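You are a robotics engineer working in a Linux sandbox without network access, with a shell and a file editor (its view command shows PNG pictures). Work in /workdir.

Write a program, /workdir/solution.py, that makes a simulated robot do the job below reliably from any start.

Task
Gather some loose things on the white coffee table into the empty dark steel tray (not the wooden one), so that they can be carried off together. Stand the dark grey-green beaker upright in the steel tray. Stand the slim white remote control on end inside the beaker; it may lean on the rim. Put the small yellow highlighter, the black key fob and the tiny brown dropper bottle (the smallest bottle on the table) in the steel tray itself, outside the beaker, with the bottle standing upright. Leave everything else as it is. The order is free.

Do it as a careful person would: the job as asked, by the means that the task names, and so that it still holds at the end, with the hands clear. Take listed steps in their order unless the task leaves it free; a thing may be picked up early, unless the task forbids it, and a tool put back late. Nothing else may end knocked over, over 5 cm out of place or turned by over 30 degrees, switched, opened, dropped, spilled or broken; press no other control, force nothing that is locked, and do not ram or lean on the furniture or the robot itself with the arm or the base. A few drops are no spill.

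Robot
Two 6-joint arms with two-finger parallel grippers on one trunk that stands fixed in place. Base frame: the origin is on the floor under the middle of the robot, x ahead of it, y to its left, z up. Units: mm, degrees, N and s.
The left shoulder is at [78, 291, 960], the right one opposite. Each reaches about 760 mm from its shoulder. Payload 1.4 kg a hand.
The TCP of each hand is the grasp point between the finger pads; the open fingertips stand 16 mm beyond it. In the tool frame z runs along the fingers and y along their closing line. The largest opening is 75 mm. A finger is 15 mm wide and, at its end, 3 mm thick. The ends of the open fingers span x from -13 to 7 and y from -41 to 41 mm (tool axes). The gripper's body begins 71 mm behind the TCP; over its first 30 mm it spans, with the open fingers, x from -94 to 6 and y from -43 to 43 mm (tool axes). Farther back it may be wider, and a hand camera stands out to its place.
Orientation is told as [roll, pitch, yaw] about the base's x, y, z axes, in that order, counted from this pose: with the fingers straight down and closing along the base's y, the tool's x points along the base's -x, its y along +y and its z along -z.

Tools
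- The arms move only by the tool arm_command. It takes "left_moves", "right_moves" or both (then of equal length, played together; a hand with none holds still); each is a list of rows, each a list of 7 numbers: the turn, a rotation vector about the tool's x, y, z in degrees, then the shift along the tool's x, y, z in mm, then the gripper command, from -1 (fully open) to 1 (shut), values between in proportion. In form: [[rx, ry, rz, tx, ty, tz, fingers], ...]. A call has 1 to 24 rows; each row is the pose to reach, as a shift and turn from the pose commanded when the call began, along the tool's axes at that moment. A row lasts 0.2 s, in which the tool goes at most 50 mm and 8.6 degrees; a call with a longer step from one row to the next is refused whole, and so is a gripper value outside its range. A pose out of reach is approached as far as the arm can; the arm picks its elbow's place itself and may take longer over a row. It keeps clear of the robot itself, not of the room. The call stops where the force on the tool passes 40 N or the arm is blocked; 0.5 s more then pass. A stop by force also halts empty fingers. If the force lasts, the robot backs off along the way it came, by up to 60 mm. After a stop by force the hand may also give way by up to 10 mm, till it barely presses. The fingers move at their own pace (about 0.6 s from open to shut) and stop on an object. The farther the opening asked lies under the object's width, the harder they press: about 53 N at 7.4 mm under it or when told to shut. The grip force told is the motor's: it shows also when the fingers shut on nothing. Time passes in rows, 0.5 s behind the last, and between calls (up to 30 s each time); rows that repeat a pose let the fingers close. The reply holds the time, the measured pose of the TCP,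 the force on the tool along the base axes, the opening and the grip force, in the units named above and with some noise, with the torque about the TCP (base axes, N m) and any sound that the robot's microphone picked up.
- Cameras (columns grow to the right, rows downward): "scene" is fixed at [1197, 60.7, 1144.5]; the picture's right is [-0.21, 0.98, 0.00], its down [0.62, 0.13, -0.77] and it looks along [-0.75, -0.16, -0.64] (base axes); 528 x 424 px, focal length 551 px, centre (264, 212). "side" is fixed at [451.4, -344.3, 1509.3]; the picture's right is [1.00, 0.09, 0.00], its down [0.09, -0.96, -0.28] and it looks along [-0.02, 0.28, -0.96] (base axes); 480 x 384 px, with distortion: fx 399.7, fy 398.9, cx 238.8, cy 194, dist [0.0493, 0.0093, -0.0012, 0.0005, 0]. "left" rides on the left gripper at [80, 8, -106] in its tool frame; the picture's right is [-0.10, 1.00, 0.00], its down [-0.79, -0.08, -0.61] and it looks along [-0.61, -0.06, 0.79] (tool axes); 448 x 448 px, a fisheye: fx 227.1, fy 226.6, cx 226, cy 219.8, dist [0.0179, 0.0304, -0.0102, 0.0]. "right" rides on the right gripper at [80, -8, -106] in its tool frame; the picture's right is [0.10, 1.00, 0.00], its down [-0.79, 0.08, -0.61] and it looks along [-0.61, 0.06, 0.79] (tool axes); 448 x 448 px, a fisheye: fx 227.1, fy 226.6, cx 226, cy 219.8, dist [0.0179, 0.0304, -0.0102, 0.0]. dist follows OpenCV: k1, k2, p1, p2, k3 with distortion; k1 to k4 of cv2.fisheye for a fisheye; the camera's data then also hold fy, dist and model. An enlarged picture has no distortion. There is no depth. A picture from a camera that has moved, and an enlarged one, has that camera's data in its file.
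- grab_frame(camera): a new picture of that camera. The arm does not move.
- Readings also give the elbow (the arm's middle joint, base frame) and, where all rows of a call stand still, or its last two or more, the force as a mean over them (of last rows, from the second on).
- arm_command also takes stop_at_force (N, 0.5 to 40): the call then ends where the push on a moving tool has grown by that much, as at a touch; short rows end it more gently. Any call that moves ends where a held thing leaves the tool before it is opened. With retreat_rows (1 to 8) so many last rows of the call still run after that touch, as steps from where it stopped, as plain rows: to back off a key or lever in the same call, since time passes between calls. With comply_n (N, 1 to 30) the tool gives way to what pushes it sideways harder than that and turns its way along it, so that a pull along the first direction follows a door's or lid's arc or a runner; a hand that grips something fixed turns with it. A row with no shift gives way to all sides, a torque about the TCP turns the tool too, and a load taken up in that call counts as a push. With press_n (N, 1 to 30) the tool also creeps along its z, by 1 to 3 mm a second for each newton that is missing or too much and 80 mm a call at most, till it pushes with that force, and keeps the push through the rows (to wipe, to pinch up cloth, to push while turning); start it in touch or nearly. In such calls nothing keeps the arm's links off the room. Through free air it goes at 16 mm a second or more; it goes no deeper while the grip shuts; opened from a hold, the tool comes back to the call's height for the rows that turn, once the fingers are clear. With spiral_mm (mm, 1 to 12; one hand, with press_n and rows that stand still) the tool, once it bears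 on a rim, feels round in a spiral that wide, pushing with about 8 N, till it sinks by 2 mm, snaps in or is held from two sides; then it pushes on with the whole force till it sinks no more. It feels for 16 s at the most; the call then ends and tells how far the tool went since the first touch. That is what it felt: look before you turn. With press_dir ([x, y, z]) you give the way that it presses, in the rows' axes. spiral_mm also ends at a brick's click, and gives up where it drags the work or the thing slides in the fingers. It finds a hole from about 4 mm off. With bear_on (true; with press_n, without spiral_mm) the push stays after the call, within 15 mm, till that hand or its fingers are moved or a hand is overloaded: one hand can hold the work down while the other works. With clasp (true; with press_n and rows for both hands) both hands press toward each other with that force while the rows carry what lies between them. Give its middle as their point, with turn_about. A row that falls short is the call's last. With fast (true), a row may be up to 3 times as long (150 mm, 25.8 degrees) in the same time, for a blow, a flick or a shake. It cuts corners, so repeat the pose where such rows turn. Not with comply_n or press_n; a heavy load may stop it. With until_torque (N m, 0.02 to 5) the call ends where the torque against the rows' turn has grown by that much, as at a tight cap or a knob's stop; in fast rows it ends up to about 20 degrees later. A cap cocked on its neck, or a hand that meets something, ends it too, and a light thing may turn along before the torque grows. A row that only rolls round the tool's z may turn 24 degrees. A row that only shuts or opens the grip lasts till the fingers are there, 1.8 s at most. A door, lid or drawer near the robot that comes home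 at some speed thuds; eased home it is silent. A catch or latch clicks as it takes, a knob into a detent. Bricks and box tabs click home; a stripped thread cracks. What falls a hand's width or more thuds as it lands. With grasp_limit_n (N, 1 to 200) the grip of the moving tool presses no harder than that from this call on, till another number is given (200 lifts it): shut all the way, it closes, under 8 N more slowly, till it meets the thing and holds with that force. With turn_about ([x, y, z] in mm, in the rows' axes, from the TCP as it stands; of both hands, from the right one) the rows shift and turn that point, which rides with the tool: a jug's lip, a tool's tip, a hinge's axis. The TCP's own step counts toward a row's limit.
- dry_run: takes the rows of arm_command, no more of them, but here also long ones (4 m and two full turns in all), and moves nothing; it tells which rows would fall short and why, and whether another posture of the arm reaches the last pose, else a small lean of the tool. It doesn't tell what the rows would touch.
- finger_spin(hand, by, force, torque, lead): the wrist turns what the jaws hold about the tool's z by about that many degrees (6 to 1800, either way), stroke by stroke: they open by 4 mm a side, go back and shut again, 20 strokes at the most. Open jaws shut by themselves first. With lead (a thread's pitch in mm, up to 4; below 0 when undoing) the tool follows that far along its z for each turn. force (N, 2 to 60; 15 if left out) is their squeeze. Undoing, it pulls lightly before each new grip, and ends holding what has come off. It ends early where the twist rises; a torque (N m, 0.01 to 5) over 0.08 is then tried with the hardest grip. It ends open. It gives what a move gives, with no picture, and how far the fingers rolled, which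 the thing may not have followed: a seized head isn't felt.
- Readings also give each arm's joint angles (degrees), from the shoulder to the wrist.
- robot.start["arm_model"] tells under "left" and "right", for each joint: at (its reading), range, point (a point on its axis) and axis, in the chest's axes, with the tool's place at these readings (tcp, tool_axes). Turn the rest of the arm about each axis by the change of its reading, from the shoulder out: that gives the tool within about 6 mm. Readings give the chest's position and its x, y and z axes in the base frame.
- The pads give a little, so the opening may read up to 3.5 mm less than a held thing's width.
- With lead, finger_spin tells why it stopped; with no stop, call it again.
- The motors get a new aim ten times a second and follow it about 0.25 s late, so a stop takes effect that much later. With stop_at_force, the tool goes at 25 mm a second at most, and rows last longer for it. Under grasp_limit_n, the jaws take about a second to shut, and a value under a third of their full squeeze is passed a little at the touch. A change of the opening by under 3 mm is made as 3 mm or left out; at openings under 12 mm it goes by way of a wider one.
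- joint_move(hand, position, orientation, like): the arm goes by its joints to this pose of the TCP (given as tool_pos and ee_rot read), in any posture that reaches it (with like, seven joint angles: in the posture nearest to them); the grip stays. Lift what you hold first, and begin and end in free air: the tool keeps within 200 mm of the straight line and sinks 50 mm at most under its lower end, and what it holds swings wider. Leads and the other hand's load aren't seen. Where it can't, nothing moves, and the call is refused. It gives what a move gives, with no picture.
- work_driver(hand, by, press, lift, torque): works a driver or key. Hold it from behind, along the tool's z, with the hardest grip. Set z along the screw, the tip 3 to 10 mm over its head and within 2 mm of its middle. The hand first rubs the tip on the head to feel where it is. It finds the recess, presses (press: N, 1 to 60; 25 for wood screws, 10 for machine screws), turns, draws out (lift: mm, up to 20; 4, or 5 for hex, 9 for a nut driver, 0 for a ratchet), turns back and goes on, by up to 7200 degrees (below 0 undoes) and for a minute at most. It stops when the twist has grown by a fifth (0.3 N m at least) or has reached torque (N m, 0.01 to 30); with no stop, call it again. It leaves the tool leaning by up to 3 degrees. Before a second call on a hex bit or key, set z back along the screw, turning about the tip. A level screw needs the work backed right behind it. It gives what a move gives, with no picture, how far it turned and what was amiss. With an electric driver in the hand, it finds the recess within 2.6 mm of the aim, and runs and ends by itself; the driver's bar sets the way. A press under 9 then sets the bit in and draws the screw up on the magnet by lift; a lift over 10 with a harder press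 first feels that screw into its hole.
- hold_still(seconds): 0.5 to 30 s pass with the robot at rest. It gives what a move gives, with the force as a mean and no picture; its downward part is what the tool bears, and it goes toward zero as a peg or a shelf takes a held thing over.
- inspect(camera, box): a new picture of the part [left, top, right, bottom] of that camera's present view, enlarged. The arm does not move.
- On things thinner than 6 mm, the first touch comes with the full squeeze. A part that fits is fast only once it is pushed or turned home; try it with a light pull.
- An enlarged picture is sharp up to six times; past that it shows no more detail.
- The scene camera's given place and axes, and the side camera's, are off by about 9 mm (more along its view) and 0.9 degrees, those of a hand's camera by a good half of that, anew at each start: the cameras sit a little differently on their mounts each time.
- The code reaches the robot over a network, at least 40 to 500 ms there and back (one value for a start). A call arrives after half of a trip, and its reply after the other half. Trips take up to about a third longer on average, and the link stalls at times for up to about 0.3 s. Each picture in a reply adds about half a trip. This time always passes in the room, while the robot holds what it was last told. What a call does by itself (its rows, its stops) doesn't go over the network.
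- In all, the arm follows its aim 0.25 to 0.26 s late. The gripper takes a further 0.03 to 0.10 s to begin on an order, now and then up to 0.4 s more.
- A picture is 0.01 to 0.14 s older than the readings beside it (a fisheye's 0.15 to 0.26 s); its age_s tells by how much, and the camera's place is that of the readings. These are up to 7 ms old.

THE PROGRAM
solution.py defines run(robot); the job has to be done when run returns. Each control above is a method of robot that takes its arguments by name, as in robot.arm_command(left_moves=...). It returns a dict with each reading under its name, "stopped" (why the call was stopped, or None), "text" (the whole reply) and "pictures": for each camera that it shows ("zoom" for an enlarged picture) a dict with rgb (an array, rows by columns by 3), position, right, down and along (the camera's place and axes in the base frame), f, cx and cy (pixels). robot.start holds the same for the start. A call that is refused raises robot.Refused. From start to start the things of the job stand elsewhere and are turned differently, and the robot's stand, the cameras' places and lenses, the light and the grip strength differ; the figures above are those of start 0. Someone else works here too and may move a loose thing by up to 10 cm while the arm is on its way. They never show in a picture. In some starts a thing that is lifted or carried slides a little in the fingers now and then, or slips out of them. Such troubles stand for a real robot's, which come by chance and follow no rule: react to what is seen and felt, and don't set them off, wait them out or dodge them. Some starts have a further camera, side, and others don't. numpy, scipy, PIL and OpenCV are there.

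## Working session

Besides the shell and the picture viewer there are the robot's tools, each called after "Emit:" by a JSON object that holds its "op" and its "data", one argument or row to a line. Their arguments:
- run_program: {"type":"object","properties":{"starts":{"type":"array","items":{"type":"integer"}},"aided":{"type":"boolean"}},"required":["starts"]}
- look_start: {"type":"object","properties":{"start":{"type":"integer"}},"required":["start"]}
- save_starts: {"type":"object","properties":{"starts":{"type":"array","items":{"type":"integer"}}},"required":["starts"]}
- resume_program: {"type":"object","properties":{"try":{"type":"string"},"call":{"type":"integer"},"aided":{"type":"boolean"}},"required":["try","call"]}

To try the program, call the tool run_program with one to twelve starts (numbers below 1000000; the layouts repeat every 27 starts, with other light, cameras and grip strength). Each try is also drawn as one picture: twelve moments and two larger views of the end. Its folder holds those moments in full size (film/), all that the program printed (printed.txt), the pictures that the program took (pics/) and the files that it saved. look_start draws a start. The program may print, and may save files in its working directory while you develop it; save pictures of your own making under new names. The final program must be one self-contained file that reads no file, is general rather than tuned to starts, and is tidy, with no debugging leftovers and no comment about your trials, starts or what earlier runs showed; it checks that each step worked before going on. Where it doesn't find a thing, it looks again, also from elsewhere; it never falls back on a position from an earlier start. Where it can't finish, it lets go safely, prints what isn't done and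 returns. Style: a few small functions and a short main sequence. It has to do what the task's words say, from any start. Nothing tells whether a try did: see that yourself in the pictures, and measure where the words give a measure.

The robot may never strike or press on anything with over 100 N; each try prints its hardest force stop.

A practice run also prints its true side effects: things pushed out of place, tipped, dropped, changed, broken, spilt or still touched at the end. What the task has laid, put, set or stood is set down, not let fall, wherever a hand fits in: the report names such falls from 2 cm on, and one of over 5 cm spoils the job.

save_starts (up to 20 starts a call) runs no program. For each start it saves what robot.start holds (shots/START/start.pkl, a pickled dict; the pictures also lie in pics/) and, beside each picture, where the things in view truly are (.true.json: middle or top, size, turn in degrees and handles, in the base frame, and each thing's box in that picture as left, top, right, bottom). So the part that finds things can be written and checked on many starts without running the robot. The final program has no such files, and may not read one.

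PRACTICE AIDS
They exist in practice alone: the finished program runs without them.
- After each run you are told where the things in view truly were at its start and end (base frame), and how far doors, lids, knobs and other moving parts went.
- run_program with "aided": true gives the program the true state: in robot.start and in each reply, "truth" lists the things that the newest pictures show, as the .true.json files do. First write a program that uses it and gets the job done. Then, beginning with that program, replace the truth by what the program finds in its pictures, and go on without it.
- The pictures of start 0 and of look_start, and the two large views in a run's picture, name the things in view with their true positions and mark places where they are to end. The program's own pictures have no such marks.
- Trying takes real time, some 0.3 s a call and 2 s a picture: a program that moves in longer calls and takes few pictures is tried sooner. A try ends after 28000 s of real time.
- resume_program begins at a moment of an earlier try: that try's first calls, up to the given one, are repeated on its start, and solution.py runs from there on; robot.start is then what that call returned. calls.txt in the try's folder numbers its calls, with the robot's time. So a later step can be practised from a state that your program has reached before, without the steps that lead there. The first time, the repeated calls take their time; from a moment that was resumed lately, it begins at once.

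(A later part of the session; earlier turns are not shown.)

```bash
cd /workdir && sed -n 420,830p solution.py
```

```text
        rows = np.c_[rows * [-1, 1, -1, -1, 1, -1], np.full(len(rows), 1 - 2 * self.asked / OPEN)]
        try:
            self.reading = self.robot.arm_command(**{self.side + '_moves': rows.tolist()})
        except self.robot.Refused as refusal:
            raise Setback(f'a move of the {self.side} arm was refused: {refusal}')
        if self.reading['stopped']:
            raise Setback(f"the {self.side} arm was stopped: {self.reading['stopped']}")

    def move(self, *stops, step=40):
        rows = np.r_[self.read[None], path(self.read, *map(self.as_read, stops), step=step)]
        for i in range(0, len(rows) - 1, 24):
            self.send(inv(rows[i]) @ rows[i + 1:i + 25])

    def reach(self, pose):
        """Move to the pose, and make up for what the joints' friction leaves undone."""
        for _ in range(4 if self.slack(pose) > 1 else 1):
            if distance(self.pose, pose) > 2.5 or turn(self.pose, pose) > 2:
                self.move(pose, step=20)

    def grip(self, opening):
        if self.asked != opening:
            self.asked = opening
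            self.send(np.eye(4)[None])

    def look(self, points=None, behind=(), between=False):
        """A picture, enlarged round the points if any.

        The hand and each (model, pose) of `behind` count as unseen; the fingers hide nothing that is `between` them.
        """
        self.reading = self.robot.hold_still(seconds=.5)
        if points is None:
            pic = picture(self.robot.grab_frame(camera=self.side)['pictures'][self.side])
            cv2.circle(pic.seen, tuple(pic.centre.astype(int)), 340, 0, 200)
        else:
            uv = project(self.camera, apply(inv(self.pose @ self.mount), points))
            half = np.clip(np.ptp(uv, axis=0).max() / 2, 37, 150)
            middle = np.clip((uv.min(0) + uv.max(0)) / 2, half, len(self.camera.seen) - half)
            box = np.r_[middle - half, middle + half].astype(int).tolist()
            pic = picture(self.robot.inspect(camera=self.side, box=box)['pictures']['zoom'])
        pic = pic._replace(pose=self.pose @ self.mount @ inv(self.read) @ pic.pose)
        for model, pose in [(GRIPPER + finger_model(self.opening) * (not between), self.pose), *behind]:
            pic.seen[grow(draw(pic, model, pose)[1], int(pic.f[0] / 60)) > 0] = 0
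        return pic

    def calibrate(self):
        """Tell from the open fingertips how the camera sits on its mount."""
        self.grip(OPEN)
        pic = self.look(apply(self.pose, grid((-20, 7), (-52, 52), (-16, 10))), between=True)
        score, fingers = best(refine(pic, finger_model(OPEN), self.pose @ start, [8, 8, 8, 0, 0, 0], (3, 1.5, .7))
                              for start in combine(frame(y=[-4, 4]), frame([-6, 6], 0, [9, -9])))
        if score > .25:
            self.mount = inv(fingers) @ self.pose @ self.mount


# ---------------------------------------------------------------- keeping clear of the room

CELL, MAP_CORNER, MAP_CELLS = 2.0, np.array([0, -800]), (800, 500)


def cells(points):
    return np.rint((points[..., :2] - MAP_CORNER) / CELL).astype(np.int32)


def hand_points(opening):
    """The fingers, and with some room round them the gripper's body, the wrist and the camera."""
    cuts = [(-16, 5, 3), (-8, 12, 4), (0, 20, 6), (10, 30, 8), (20, 39, 11), (30, 48, 15), (42, 60, 20), (57, 100, 28)]
    fingers = np.concatenate([grid((-7, back), (opening / 2, opening / 2 + thick), (z, z), 20)
                              for z, back, thick in cuts])
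    camera = apply(combine(frame(-86, [-30, -10, 10, 30], 120), frame(pitch=np.arange(0, 360, 45))), [[19, 0, 0]])
    return np.r_[fingers, fingers * [1, -1, 1], grid((-12, 100), (-52, 52), (68, 68), 26), camera[:, 0],
                 grid((-50, 100), (-50, 50), (125, 125), 50), disc(100, 200, 44)[::4]]


def thing_points(name):
    points = corners(MODEL[name], np.eye(4))
    return np.unique(np.round(np.r_[points, points * [.5, 1, 1], points * [0, 1, 1]] / 4), axis=0) * 4


class Terrain:
    """The height of everything on the table, seen from above. The bottle, which tips easily, gets a wide berth."""

    def __init__(self, world, without=None):
        self.grown = {0: np.full(MAP_CELLS, TABLE, np.float32)}
        for k in np.linspace(0, 1, 13):
            size = np.array(TRAY_RIM) if k == 0 else (1 - k) * np.array([400, 270]) + k * np.array(TRAY_FLOOR)
            self.fill(apply(world['tray'], outline(*size, 0, corner=50 - 28 * k)), RIM + k * (FLOOR - RIM))
        for name in SIZE.keys() & world.keys() - {without}:
            berth = 1.7 if name == 'bottle' and not lies(name, world[name]) else 1
            points = corners(MODEL[name], world[name] @ np.diag([berth, berth, 1, 1]))
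            self.fill(points, points[:, 2].max())
        for points in sum(world['clutter'].values(), []):
            self.fill(points, points[0, 2])

    def fill(self, points, height):
        cv2.fillConvexPoly(self.grown[0], cv2.convexHull(cells(points)), float(height))

    def above(self, points, margin):
        """How high the lowest of the points is over what stands within `margin` of it."""
        if margin not in self.grown:
            self.grown[margin] = grow(self.grown[0], int(margin / CELL))
        at = cells(points).clip(0, np.array(MAP_CELLS[::-1]) - 1)
        return (points[..., 2] - self.grown[margin][at[..., 1], at[..., 0]]).min(-1)

    def strain(self, points, margins=(2, 6, 10, 16, 22)):
        """0 with the widest of the margins round the points, growing as they get less, infinite without any."""
        tight = sum(self.above(points, margin) < -2.5 for margin in margins)
        return np.where(tight < len(margins), tight ** 2, np.inf)

    def hides(self, points, eyes):
        """The share of the points that something hides from each of the eyes."""
        lines = points[:, None] + np.linspace(0, .5, 20)[:, None] * (eyes[:, None, None, :3, 3] - points[:, None])
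        return (self.above(lines, 0) < -2.5).mean(1)


# ---------------------------------------------------------------- ways to hold a thing: poses of the hand and costs

def in_tray(world, pose):
    return bool((abs((inv(world['tray']) @ pose)[:2, 3]) < np.array(TRAY_RIM) / 2 - 15).all())


def beside(world, hand, poses):
    """How far the poses are from the tray's middle, toward this hand's side."""
    return SIDES[hand.side] * (poses - world['tray'])[..., 1, 3]


def surface(world, pose):
    return FLOOR if in_tray(world, pose) else TABLE


def rest_on(poses, points, height):
    """The poses raised or lowered till the lowest of their points is at this height."""
    return shifted(poses, (height - apply(poses, points)[..., 2].min(-1))[..., None] * UP)


def stretch(hand, poses):
    """The cost of coming near the joints' limits."""
    room = hand.slack(poses)
    return np.where(room > 1.5, np.maximum(8 - room, 0) ** 2 / 8, np.inf)


def fingertips(name):
    return grid((-7, 5), np.array([-.5, .5]) * OPENING[name], (-16, -16), 80)


def across(world, name, along, pitches, rolls=0):
    """Hand poses across the width of a thing that lies, with the fingertips down on the surface."""
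    pose = world[name]
    poses = combine(level(pose, 0), frame(yaw=[0, 180]), frame(along), frame(roll=rolls), frame(pitch=pitches),
                    frame(-2, 0, 9))
    return rest_on(poses, fingertips(name), surface(world, pose))


def grasps(world, name, hand):
    """The beaker by its rim, the standing bottle by its body, what lies across its width."""
    pose, turns, pitches = world[name], frame(yaw=np.arange(0, 360, 15)), np.arange(-55, 36, 5)
    if name == 'beaker':
        poses = combine(pose, turns, frame(0, [39.5, -39.5], 54, [-5, 5]), frame(pitch=pitches[2:12]), frame(-8, 0, -4))
    elif name in FLAT:
        poses = across(world, name, [0, -10, -20], pitches[:-2], [0, -8, 8])
    elif lies(name, pose):
        poses = across(world, name, [6, -10], pitches, [0, -15, 15])
    else:
        poses = combine(pose, turns, frame(pitch=pitches[2:-5]), frame(-4, 0, 4))
    awkward = lies(name, pose) * (gap(poses, pose) / 15 + 40 * abs(poses[:, 2, 1]))
    return poses, 6 * (1 - poses[:, 2, 2]) + awkward + stretch(hand, poses)


def end_grasps(world, name, hand):
    """The remote by one end, so that it hangs down when the fingers point ahead."""
    poses = across(world, name, 50, [10, 15, 20, 25])
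    return poses, stretch(hand, poses)


def presses(world, name, hand):
    """One tip of the open fingers on a lying thing's nearer half. That reaches farther than any grasp."""
    height, width, length = sorted(SIZE[name])
    ends = level(world[name], world[name][2, 3] + height / 2) @ frame([(width - length) / 2, (length - width) / 2])
    spot = min(ends, key=lambda end: gap(end, hand.shoulder))
    aims = combine(frame(*spot[:3, 3], yaw=bearing(hand, spot) + np.arange(-30, 31, 10)),
                   frame(5, 0, 4, 0, np.arange(-54, -29, 4)))
    poses = np.concatenate([combine(aims, frame(yaw=-side * np.array([0, 20, 40, 60])), frame(7, side * 38.5, 16))
                            for side in (-1, 1)])
    room = hand.slack(poses)
    return poses, np.where(room > -8, np.maximum(5 - room, 0) ** 2, np.inf)


def as_held(world, name, hand):
    return hand.pose[None], np.zeros(1)


def askew(name, grips, held):
    """The grips, also with the thing leaning a little: set down so, on one edge, it settles when let go."""
    most, low = 20 if name in FLAT else 4, -SIZE[name][2] / 2
    angles = np.linspace(-most, most, 7)
    leans = combine(frame(roll=.6 * angles), frame(pitch=angles)) if held else frame(pitch=angles[1::2])
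    poses = combine(rest_on(leans, corners(MODEL[name], np.eye(4)), low), grips)
    lift = (low - apply(poses, fingertips(name))[..., 2].min(-1)).clip(0)
    return shifted(poses, lift[:, None] * UP), np.repeat(turn(leans, np.eye(4)) * 4 / most, len(grips)) + lift / 3


def opening(name, holds):
    return OPEN if holds is presses else OPENING[name]


# ---------------------------------------------------------------- places to put a thing: its poses and costs

HOME = {'bottle': (10, 78), 'highlighter': (-125, -10), 'fob': (-105, 55), 'beaker': (60, -30)}   # wished-for spots


def spots(world, name, hand, places, height, yaws, pitch=0):
    """The thing at those of the places that the hand may reach, and the cost of its nearness to anything else."""
    goals = combine(places[gap(places, hand.shoulder) < 640], frame(pitch=pitch, yaw=yaws))
    goals[:, 2, 3] = height + abs(goals[:, 2, :3]) @ SIZE[name] / 2
    return goals, Terrain(world, name).strain(apply(goals, thing_points(name)), (4, 10, 16, 24, 32))


def tray_places(world, name, hand, home=None):
    """Free places on the tray's floor; for the beaker, where the remote can be brought to it."""
    floor = combine(world['tray'], frame(*grid((-155, 155), (-95, 95), (0, 0), 10).T))
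    yaws = np.arange(0, 360, 20) if lies(name, world[name]) else heading(world[name]) + np.arange(-60, 61, 20)
    goals, costs = spots(world, name, hand, floor, FLOOR, yaws)
    costs = costs + gap(goals, world['tray'] @ frame(*home or HOME[name])) / 25
    if name == 'beaker':
        turns = bearing(hand, goals)[:, None] + [-30, -15, 0, 15, 30]
        costs = costs + stretch(hand, frame(goals[:, :1, 3], goals[:, 1:2, 3], FLOOR + 125, 0, -75, turns)).min(1)
    return goals, costs


def aside_places(world, name, hand):
    """Places on this hand's side of the tray, out of the other hand's way."""
    goals, costs = tray_places(world, name, hand, home=(-110, 70 * SIDES[hand.side]))
    return goals, np.where(beside(world, hand, goals) > 20, costs, np.inf)


def in_beaker(world, name, hand):
    """The remote on end in the beaker, if need be leaning a little."""
    stand = frame(*world['beaker'][:2, 3], FLOOR + 5 + SIZE[name][0] / 2, yaw=np.arange(0, 360, 10))
    goals = combine(stand, frame(pitch=np.add.outer([-90, 90], [0, -5, 5, -10, 10]).ravel()), frame(roll=[0, 180]))
    return goals, 400 * (1 - abs(goals[:, 2, 0]))


def on_table(world, goals, costs, name):
    """Rule out places that are nearer to the table's front edge than the foremost of the things stood."""
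    return goals, np.where(apply(goals, thing_points(name))[..., 0].min(1) > world['edge'], costs, np.inf)


def table_places(world, name, hand, pitch=0):
    """Free places on the table round the thing."""
    around = combine(frame(*world[name][:2, 3]), frame(*grid((-180, 90), (-135, 135), (0, 0), 15).T))
    goals, costs = spots(world, name, hand, around, TABLE, np.arange(0, 360, 20), pitch)
    return on_table(world, goals, costs + gap(goals, world[name]) / 50, name)


def handy_places(world, name, hand):
    """Places on the table where the thing is well taken: the remote across the arm, other flat things along it."""
    goals, costs = table_places(world, name, hand)
    off_line = abs(np.sin(np.radians(heading(goals) - bearing(hand, goals) - 90 * (name == 'remote'))))
    wanted = 330 if name == 'remote' else 440
    return goals, costs + 20 * off_line * (name in FLAT) + abs(gap(goals, hand.shoulder) - wanted) / 15


def righting_places(world, name, hand):
    """Places where a toppled thing won't roll off the table, best so that it can be taken at a slant and stood up."""
    goals, costs = table_places(world, name, hand, 90)
    poses = goals[:, None] @ frame(0, 0, 6, 0, [-60, 45], [0, 180])
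    cramped = Terrain(world, name).strain(apply(poses, hand_points(OPENING[name])) + 4 * UP) - hand.slack(poses) / 4
    rolling = abs(goals[:, 1, 2])
    costs = costs + 10 + 8 * rolling + (cramped + stretch(hand, poses)).min(1).clip(max=30)
    safe = goals[:, 0, 3] > world['edge'] + 30 + 45 * rolling
    return goals, np.where(safe & (hand.load is not None or turn(goals, world[name]) > 45), costs, np.inf)


def nearer_places(world, name, hand):
    """Places nearer to the shoulder, or with more room round them, that the thing can slide to in a straight line."""
    shifts = grid((-200, 60), (-140, 140), (0, 0), 10)
    goals = combine(frame(*shifts.T), world[name])
    terrain, now = Terrain(world, name), apply(world[name], thing_points(name))
    costs = terrain.strain(now + shifts[:, None], (4, 12, 24, 40)) + 3 * np.max(
        [terrain.strain(now + k * shifts[:, None], (0, 4)) for k in (.2, .4, .6, .8)], 0)
    costs = costs + np.maximum(gap(goals, hand.shoulder) - 400, 0) / 8 + gap(goals, world[name]) / 50
    costs[gap(goals, world[name]) < 30] = np.inf
    return (goals, costs) if in_tray(world, world[name]) else on_table(world, goals, costs, name)


# ---------------------------------------------------------------- choosing the next step

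Plan = namedtuple('Plan', 'name hand holds places grasp goal end cost')


def change(poses, now):
    """A cost that makes a new plan keep to the pose already taken."""
    return np.minimum(gap(poses, now) + turn(poses, now), 40) / 10


def choose(world, name, hand, holds, places, keep=None):
    """The cheapest pair of a hold and a place for which the hand reaches and fits at both ends, or None."""
    terrain, points = Terrain(world, name), hand_points(opening(name, holds))
    sag, stages = (12 * UP, np.linspace(0, 1, 7)[1:]) if holds is presses else (0, [1])
    poses, costs = holds(world, name, hand)
    if not hand.load:
        hidden = terrain.hides(apply(world[name], thing_points(name)), shifted(poses @ hand.camera.pose, 45 * UP))
        costs = costs + terrain.strain(apply(poses, points) - sag) + 25 * hidden
        costs = costs + turn(poses, hand.pose) / 100 + change(poses, hand.pose)
        costs = costs + sum(2 * (4 - change(poses, failed)) for failed in world['failed'])
    usable = [i for i in np.argsort(costs)[:100] if costs[i] < np.inf]
    goals, goal_costs = places(world, name, hand)
    goal_costs = goal_costs + (0 if keep is None else change(goals, keep))
    goals, goal_costs = goals[np.isfinite(goal_costs)], goal_costs[np.isfinite(goal_costs)]
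    if not usable or not len(goals):
        return None
    grasped = inv(world[name]) @ poses[usable]
    grips, extra = (grasped, 0) if places in (in_beaker, nearer_places) else askew(name, grasped, hand.load)
    costs = np.resize(costs[usable], len(grips)) + extra
    totals = np.array([stretch(hand, goals @ grip) + cost + goal_costs for grip, cost in zip(grips, costs)])
    order, plan = np.argsort(totals, axis=None)[:np.isfinite(totals).sum()], None
    for start in range(0, len(order), 500):
        i, j = np.unravel_index(order[start:start + 500], totals.shape)
        if plan and plan.cost <= totals[i[0], j[0]]:
            break
        way = [world[name] + k * (goals[j] - world[name]) for k in stages]
        full = totals[i, j] + np.max([terrain.strain(apply(w @ grips[i], points) - sag) for w in way], 0)
        k = full.argmin()
        if full[k] < (plan.cost if plan else np.inf):
            plan = Plan(name, hand, holds, places, grasped[i[k] % len(usable)], goals[j[k]],
                        goals[j[k]] @ grips[i[k]], full[k])
    return plan


def finished(world, name):
    pose = world.get(name)
    if pose is None or not in_tray(world, pose):
        return False
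    if name == 'remote':
        return finished(world, 'beaker') and bool(gap(pose, world['beaker']) < 30 and abs(pose[2, 0]) > .8)
    return name in FLAT or not lies(name, pose)


def next_step(world, hands, name):
    """Carry the thing to its place, unless it pays to lay it better, slide it nearer or make room for it first."""
    hand, other = sorted(hands, key=lambda hand: gap(world[name], hand.shoulder))
    final = (end_grasps, in_beaker) if name == 'remote' else (grasps, tray_places)
    direct = choose(world, name, hand, *final)
    if direct and direct.cost < 20:
        return direct
    better = choose(world, name, hand, grasps, handy_places)
    if not better and name not in FLAT and lies(name, world[name]):
        better = choose(world, name, hand, grasps, righting_places)
    slides = name in FLAT or lies(name, world[name]) and not better
    nearer = slides and choose(world, name, hand, presses, nearer_places)
    room = [choose(world, thing, other, grasps, aside_places)
            or thing in FLAT and choose(world, thing, other, presses, nearer_places)
            for thing in SMALL if finished(world, thing) and beside(world, hand, world[thing]) > 0]
    ways = [direct] if direct else []
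    for first in filter(None, [better, nearer, *room]):
        then = choose({**world, first.name: first.goal}, name, hand, *final)
        ways += [first._replace(cost=first.cost + 5 + then.cost)] if then else []
    if ways:
        return min(ways, key=lambda plan: plan.cost)
    return next(filter(None, [*room, better])) if better else nearer


def next_plan(world, hands):
    """The first step that can be made: tall things go before the flat ones beside them, near ones before far ones."""
    flat = sorted({'highlighter', 'fob'} & world.keys(), key=lambda name: gap(world[name], shoulder('left')))
    for name in ['bottle', *flat, 'beaker'] + ['remote'] * finished(world, 'beaker'):
        plan = name in world and not finished(world, name) and next_step(world, hands, name)
        if plan:
            return plan


# ---------------------------------------------------------------- finding the things

SURE = .36      # the least score of a match that is believed
STEEL = .42     # the tray's brightness, counted from the table's


def ground(world, pose):
    """How bright the surface under a thing is."""
    return STEEL if in_tray(world, pose) else 1.0


def distinct(found, count, apart=25):
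    """The best matches that are not at the same place."""
    kept = []
    for score, pose in sorted(found, key=lambda match: -match[0]):
        if len(kept) < count and all(gap(pose, other) > apart for _, other in kept):
            kept.append((score, pose))
    return kept


def find_tray(pic, tilt=0):
    """The steel tray's score and pose in a picture whose camera may be tilted by so many degrees."""
    found, eye = [], frame(*pic.pose[:3, 3])
    for roll, pitch in product({-tilt, 0, tilt}, repeat=2):
        nod = eye @ frame(roll=roll, pitch=pitch) @ inv(eye)
        view = window(pic._replace(pose=nod @ pic.pose), outline(700, 700, RIM, 540), 4.5, LOOK_DOWN)
        score, pose = search(view, MODEL['tray'], frame(540, 0, RIM, yaw=np.arange(-36, 37, 4)))[0]
        found.append((score, inv(nod) @ pose))
    play = [20, 20, 10, tilt, tilt, 5]
    found = [refine(pic, MODEL['tray'], pose, play, (6, 3), axes=LOOK_DOWN) for _, pose in distinct(found, 4, -1)]
    return refine(pic, MODEL['tray'], best(found)[1], play, (1.8,), axes=LOOK_DOWN)


def find_clutter(pic, world, side):
    """The outlines of the wooden tray and of the tins on it, if their brown and red show on this side."""
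    view = window(pic, outline(500, 400, RIM - 10, 520, world['tray'][1, 3] + 370 * side), 2.5, LOOK_DOWN)
    plain = window(pic, apply(world['tray'], outline(400, 500, 0)), 5, LOOK_DOWN).rgb.reshape(-1, 3)
    white = np.median(plain[plain.sum(1) > np.percentile(plain.sum(1), 70)], 0)
    red, green, blue = np.log((cv2.GaussianBlur(view.rgb, (0, 0), 1) + 6.) / (white + 6)).transpose(2, 0, 1)
    warm = view.seen * (red - blue > .35) * (red - green > .12)
    for name in SIZE.keys() & world.keys():
```

```bash
cd /workdir && sed -n 830,1230p solution.py
```

```text
    for name in SIZE.keys() & world.keys():
        warm[grow(draw(view, MODEL[name], world[name])[1], 2) > 0] = 0
    patches = cv2.connectedComponents(grow(warm, 1))[1]
    tins = np.flatnonzero(np.bincount(patches[warm * (red - green > .7) > 0]) > 600)
    if not len(tins):
        return []
    hull = cv2.convexHull(np.argwhere(np.isin(patches, tins).T).astype(np.int32))[:, 0]
    edge = view.pose[:3, 3] + ray(view, hull) * (view.pose[2, 3] - RIM + 10)
    return [edge + 15 * UP, edge + [28, 28 * side, 235]]


def candidates(pic, world, name, side, toppled=False):
    """Where the thing may be, in the tray or on this side of it, going by a wide picture."""
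    height = TABLE + SIZE[name][0 if toppled else 2] / 2
    area = grid((300, 740), world['tray'][1, 3] + side * np.array([-110, 400]), (height, height), 130)
    view = window(pic, area, 1.6 if name in SMALL else 2.5, LOOK_DOWN, margin=40)
    flat = toppled or name in FLAT
    poses = frame(*area.mean(0), 0, 90 * toppled, np.arange(0, 360, 12)) if flat else frame(*area.T)
    found = [(score, pose) for shade in (1.0, STEEL) for score, pose in search(view, MODEL[name], poses, shade)
             if ground(world, pose) == shade]
    poses = [spun(pose, yaw) for _, pose in distinct(found, 5) for yaw in (0, 180)[:1 + flat]]
    return distinct([refine(pic, MODEL[name], pose, [8, 8, 0, 0, 0, 10 * flat], (2, 1.2), ground(world, pose),
                            level(pose, height)) for pose in poses], 3)


def surroundings(name, pose, doubt):
    return (corners(MODEL[name], pose)[:, None] + doubt * np.r_[np.eye(3), -np.eye(3)]).reshape(-1, 3)


def match(pic, name, pose, doubt, play, shades, pivot=None):
    """Seek the thing within about `doubt` of the pose, before any of these backgrounds: (score, pose)."""
    view, fits = window(pic, surroundings(name, pose, doubt), 1.2), []
    depths = np.outer([-.7, 0, .7], doubt * unit(pose[:3, 3] - pic.pose[:3, 3]))
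    tries = [shifted(spun(pose, yaw), depth) for depth in depths for yaw in {-play[5], 0, play[5]}]
    for shade in shades:
        found = [m for m in search(view, MODEL[name], tries, shade) if distance(m[1], pose) < 1.8 * doubt]
        for start in [pose] + [seen for _, seen in distinct(found, 2, 6)]:
            about = level(start, start[2, 3]) if pivot is None else pivot
            score, seen = refine(pic, MODEL[name], start, play, (2, 1.2), shade, about)
            fits.append((score - .04 * (distance(seen, pose) / doubt) ** 2, seen, shade, about))
    _, seen, shade, about = best(fits)
    return refine(pic, MODEL[name], seen, play, (.6,), shade, about)


def sight(world, hand, name, pose, doubt, behind=()):
    """Look closely for a thing that rests near this pose: (score, pose). The glossy beaker mirrors any background."""
    pic = hand.look(surroundings(name, pose, doubt), behind)
    shades = {1.0, STEEL} if name == 'beaker' else {ground(world, pose)}
    return match(pic, name, pose, doubt, [10, 10, 10, 2, 2, 10 * lies(name, pose)], shades)


def settled(seen, like):
    """The pose `like`, moved and turned on its surface to where the thing was seen."""
    return shifted(spun(like, heading(seen @ inv(like))), (seen - like)[:3, 3] * [1, 1, 0])


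def at_height(pic, pose, height):
    """The pose slid along the camera's line of sight to this height."""
    way = (pose - pic.pose)[:3, 3]
    return shifted(pose, way * (height - pose[2, 3]) / way[2])


def tray_from_afar(robot):
    """The tray's score and pose as the fixed camera shows it."""
    pic = picture(robot.grab_frame(camera='scene')['pictures']['scene'])
    score, pose = find_tray(pic)
    return score, at_height(pic, pose, RIM)


def remote_in_beaker(world, hand):
    """The remote's pose if its white end shows over the beaker's mouth."""
    top = shifted(world['beaker'], 86 * UP)
    pic = hand.look(apply(top, disc(150, 0)))
    view = window(pic, apply(top, disc(110, 0)), 1.2)
    _, end = search(view, REMOTE_END, top @ frame(yaw=np.arange(0, 180, 10)), .6)[0]
    if refine(pic, REMOTE_END, end, [8] * 6, (1.2,), .6)[0] > .47:
        return top @ frame(z=-SIZE['remote'][0] / 2, pitch=90)


def locate(world, hand, name, pic):
    """The thing's pose: where it was last, or else the best of the likely places that the wide picture shows."""
    def guesses():
        if name in world and not (name == 'remote' and finished(world, name)):
            yield world[name]
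        for toppled in (False, True)[:1 + (name == 'bottle')]:
            yield from (pose for score, pose in candidates(pic, world, name, SIDES[hand.side], toppled) if score > .33)

    found = [(0, np.eye(4))]
    for guess in guesses():
        score, seen = sight(world, hand, name, guess, 20)
        found.append((score, settled(at_height(pic, seen, guess[2, 3]), guess)))
        if score > SURE + .12:
            break
    score, pose = best(found)
    if score > SURE + .1 * lies(name, pose):
        return pose
    if name == 'remote' and finished(world, 'beaker'):
        return remote_in_beaker(world, hand)


def take_bearings(world, hand, back, aside):
    """Look down from beside the tray's near end, and tell from the tray where the hand truly is.

    Returns the picture, or None if it shows no tray. The fixed camera tells where the tray is, unless it is far out.
    """
    x, y = world['tray'][:2, 3] + [-back, SIDES[hand.side] * aside]
    spots = frame(x - np.arange(0, 150, 15), y, 790, pitch=-5)
    travel(world, hand, spots[np.argmax(hand.slack(spots) > 3)])
    pic = hand.look()
    score, seen = find_tray(pic, 4)
    if score < .33:
        return None
    _, tray = tray_from_afar(hand.robot)
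    world['tray'] = tray if gap(tray, seen) < 120 and abs(heading(tray) - heading(seen)) < 9 else level(seen, RIM)
    hand.is_at(world['tray'] @ inv(seen) @ hand.pose)
    return pic._replace(pose=world['tray'] @ inv(seen) @ pic.pose)


def look_round(world, hand, names, spot):
    """Seek the things from one spot, and return the names of those that it did not show."""
    side, pic, missing = SIDES[hand.side], take_bearings(world, hand, *spot), []
    if pic is None:
        return names
    for name in names:
        elsewhere = name in world and beside(world, hand, world[name]) < -150
        pose = world[name] if elsewhere else locate(world, hand, name, pic)
        if pose is None:
            missing.append(name)
        else:
            world[name] = pose
            world['edge'] = min(world['edge'], corners(MODEL[name], pose)[:, 0].min())
    world['clutter'][hand.side] = find_clutter(pic, world, side)
    return missing


def survey(world, hands):
    """Find the things anew, and each hand's bearings; what one spot doesn't show is sought from the others."""
    missing = list(SIZE)
    for spot, (hand, other) in product([(110, 130), (160, 40), (50, 170)], [hands, hands[::-1]]):
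        make_way(world, other)
        missing = look_round(world, hand, missing, spot)
        if not missing and other.biases:
            break
    for name in missing:
        world.pop(name, None)


# ---------------------------------------------------------------- handling the things

def raised(pose, height):
    return shifted(pose, max(height - pose[2, 3], 0) * UP)


def carried(world, hand):
    return [(MODEL[hand.load], world[hand.load])] if hand.load else []


def carry_along(world, hand, before):
    """Keep the load's pose in step with the hand's."""
    if hand.load:
        world[hand.load] = hand.pose @ inv(before) @ world[hand.load]


def travel(world, hand, goal):
    """Go up, across and down to the goal, just so high that the hand and its load pass over everything."""
    terrain, points = Terrain(world, hand.load), hand_points(hand.opening)
    if hand.load:
        points = np.r_[points, apply(inv(hand.pose) @ world[hand.load], thing_points(hand.load))]
    way = np.r_[hand.pose[None], path(hand.pose, goal, step=15)]
    room = 35 if gap(hand.pose, goal) > 80 else 18
    needs = [(way[:, 2, 3] + room - terrain.above(apply(way, points), margin)).max() for margin in (24, 12, 4)]
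    height, before = next(need for need in needs if need < needs[-1] + 70), hand.pose
    top = raised(goal, height)
    hand.move(raised(hand.pose, height))
    if hand.slack(top) > 1:
        hand.move(top)
        hand.reach(top)
    hand.move(top, goal)
    hand.reach(goal)
    carry_along(world, hand, before)


def make_way(world, hand):
    """Take an idle hand up and away from the tray."""
    if beside(world, hand, hand.pose) < 240 or hand.pose[2, 3] < 640:
        travel(world, hand, frame(380, world['tray'][1, 3] + 330 * SIDES[hand.side], 820))


def lower(hand, goal, beyond, early=12):
    """Come straight down to the goal, and at most so far beyond it. Tells whether something held the hand up."""
    hand.reach(shifted(goal, (early + 23) * UP))
    hand.move(shifted(goal, early * UP), step=12)
    heights, push = [hand.pose[2, 3]], hand.push
    while heights[-1] > goal[2, 3] + 1.5 - beyond:
        hand.move(shifted(hand.pose, (goal - hand.pose)[:3, 3] * [.4, .4, 0] - 3 * UP))
        heights.append(hand.pose[2, 3])
        if hand.push > push + 15 or len(heights) > 3 and heights[-4] - heights[-1] < 3.5:
            hand.move(shifted(hand.pose, 6 * UP))
            return True
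    return False


def over(world, name, hand, pose):
    """The pose from which the hand looks at a thing before it comes down on it."""
    top = corners(MODEL[name], world[name])[:, 2].max()
    return raised(shifted(pose, 45 * UP), top + 35 + pose[2, 3] - apply(pose, hand_points(hand.opening))[:, 2].min())


def approach(world, plan):
    """Bring the hand over the thing and look. What the thing seems to be off is put down to the hand's readings."""
    name, hand = plan.name, plan.hand
    for attempt in range(4):
        hand.grip(opening(name, plan.holds))
        hover = over(world, name, hand, world[name] @ plan.grasp)
        if attempt and gap(hover, hand.pose) < 20 and turn(hover, hand.pose) < 12:
            break
        travel(world, hand, hover)
        score, seen = sight(world, hand, name, world[name], 35)
        if score < SURE:
            world['failed'].append(world.pop(name) @ plan.grasp)
            raise Setback(f'the {name} is not where it was')
        error = (seen - world[name])[:3, 3].clip([-16, -16, -40], [16, 16, 40])
        hand.bias, world[name] = hand.bias + error, settled(shifted(seen, -error), world[name])
        plan = choose(world, name, hand, plan.holds, plan.places)
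        if not plan:
            return None
    hand.biases.append(hand.bias)
    travel(world, hand, over(world, name, hand, world[name] @ plan.grasp))
    return plan


def check_load(world, hand):
    """Feel that the thing is in the hand and see how it sits there, unless it is flat and shows only its end."""
    name, pose = hand.load, world[hand.load]
    if abs(hand.opening - (5 if name == 'beaker' else SIZE[name][1])) > 4:
        raise Setback(f'the {name} is not in the hand')
    if name not in FLAT or unit((inv(pose) @ hand.pose @ hand.camera.pose)[:3, 3])[2] > .6:
        pic = hand.look(surroundings(name, pose, 12), between=name != 'beaker')
        play = [8, 3, 8, 1, 1.5, 0] if name == 'bottle' else [8, 4, 8, 3, 4, 3]
        score, seen = match(pic, name, pose, 12, play, {1.0, STEEL}, hand.pose)
        if score < .22:
            raise Setback(f'the {name} does not sit in the hand as it should')
        world[name] = seen


def pick_up(world, plan):
    """Close the fingers on the thing, lift it a little and check the hold."""
    name, hand = plan.name, plan.hand
    lower(hand, world[name] @ plan.grasp, 15 * lies(name, world[name]))
    hand.grip(0)
    hand.load, hand.taken_at = name, hand.read
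    hand.move(shifted(hand.pose, 40 * UP), step=12)
    world[name] = hand.pose @ inv(plan.grasp)
    check_load(world, hand)


def replan(world, plan):
    """The plan for the thing as it now sits in the hand."""
    new = choose(world, plan.name, plan.hand, as_held, plan.places, keep=plan.goal)
    if not new:
        raise Setback(f'there is no place for the {plan.name} as it is held')
    return new


def release(world, plan):
    """Lower the thing till its surface bears it, let go and rise."""
    name, hand = plan.name, plan.hand
    lower(hand, plan.end, 20, early=20)
    hand.grip(OPENING[name])
    hand.load, world[name] = None, plan.goal
    hand.move(over(world, name, hand, hand.pose), step=12)


def put_down(world, plan):
    """Carry the thing over its place, see that it and the tray are as they were, and set it down."""
    hand, before = plan.hand, plan.hand.pose
    hand.bias = np.mean(hand.biases, 0)
    carry_along(world, hand, before)
    plan = replan(world, plan)
    travel(world, hand, shifted(plan.end, 60 * UP))
    score, tray = tray_from_afar(hand.robot)
    if score > .3 and gap(tray, world['tray']) > 20:
        raise Setback('the tray is not where it was')
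    check_load(world, hand)
    plan = replan(world, plan)
    travel(world, hand, shifted(plan.end, 60 * UP))
    release(world, plan)


def insert(world, plan):
    """Stand the remote in the beaker, which the camera sees past it only from behind and aside."""
    hand = plan.hand
    for back in (100, 30, 30, 30):
        plan = replan(world, plan)
        goal = plan.end
        travel(world, hand, shifted(goal, frame(yaw=heading(goal))[:3, :3] @ [-back, 70 * SIDES[hand.side], 130]))
        check_load(world, hand)
        score, seen = sight(world, hand, 'beaker', world['beaker'], 15 + back / 3, carried(world, hand))
        if score < .25:
            raise Setback('the beaker is not where it was')
        error = (seen - world['beaker'])[:3, 3]
        hand.bias, world['remote'] = hand.bias + error, shifted(world['remote'], -error)
        if back < 100:
            plan = replan(world, plan)
            travel(world, hand, shifted(plan.end, 138 * UP))
            before = hand.pose
            if not lower(hand, shifted(plan.end, 80 * UP), 0, early=35):
                return release(world, plan)
            hand.move(before)
    raise Setback('the remote does not go into the beaker')


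def slide(world, plan):
    """Bend the soft wrist so that a fingertip bears on the thing, and draw it along."""
    name, hand = plan.name, plan.hand
    lower(hand, world[name] @ plan.grasp, 15)
    wrist = frame(*apply(hand.pose, [[44, 0, 240]])[0], yaw=bearing(hand, hand.pose))
    start, way = hand.pose, (plan.goal - world[name])[:3, 3]
    bent = wrist @ frame(pitch=15) @ inv(wrist) @ start
    hand.move(bent, shifted(bent, way), shifted(start, way), shifted(start, way + 50 * UP), step=20)
    world[name] = plan.goal


def confirm(world, hand, name):
    """See, from above the tray's wall, that the thing has come to rest where it was meant to."""
    hand.move(shifted(hand.pose, 70 * UP))
    score, seen = sight(world, hand, name, world[name], 25)
    if score < SURE:
        del world[name]
        raise Setback(f'the {name} did not come to rest as it should')
    world[name] = settled(seen, world[name])


def recover(world, hand):
    """Set down what the hand still holds, on a free spot or else where it was taken, and lift the hand clear."""
    name = hand.load
    if name and hand.opening > 2:
        plan = choose(world, name, hand, as_held, handy_places)
        for goal in ([plan.end] if plan else []) + [hand.as_true(hand.taken_at)]:
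            with suppress(Setback):
                travel(world, hand, shifted(goal, 50 * UP))
                lower(hand, goal, 20)
                break
    hand.load = None
    with suppress(Setback):
        if name:
            world.pop(name)
            hand.grip(OPENING[name])
        hand.move(shifted(hand.pose, 60 * UP))


# ---------------------------------------------------------------- the job

def carry_out(world, plan):
    """One step: slide a thing, or carry it. A hold with which it failed is avoided from then on."""
    plan = approach(world, plan)
    if not plan:
        return
    world['failed'].append(world[plan.name] @ plan.grasp)
    if plan.holds is presses:
        slide(world, plan)
    else:
        pick_up(world, plan)
        (insert if plan.places is in_beaker else put_down)(world, plan)
    if plan.places is not in_beaker:
        confirm(world, plan.hand, plan.name)
    world['failed'].pop()


def first_look(robot):
    """What is known before the hands have looked: where the tray is, and that tall things may stand anywhere."""
    unseen = {side: [outline(900, 800, 740, 450, 400 * sign)] for side, sign in SIDES.items()}
    return {'tray': tray_from_afar(robot)[1], 'clutter': unseen, 'edge': np.inf, 'failed': []}


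def run(robot):
    """Make step after step, till a fresh look shows that nothing more can be done."""
    hands, world = [Hand(robot, side) for side in ('right', 'left')], first_look(robot)
    for hand in hands:
        hand.calibrate()
    plan = None
    for _ in range(24):
        try:
            plan = plan and next_plan(world, hands)
            if not plan:
                survey(world, hands)
                plan = next_plan(world, hands)
            if not plan:
                break
            hands.sort(key=lambda hand: hand is not plan.hand)
            make_way(world, hands[1])
            carry_out(world, plan)
        except Setback as trouble:
            print(trouble)
            recover(world, hands[0])
            plan = None
    undone = [name for name in SIZE if not finished(world, name)]
    print('Not in place: ' + ', '.join(undone) if undone else 'Everything is in the tray.')
```

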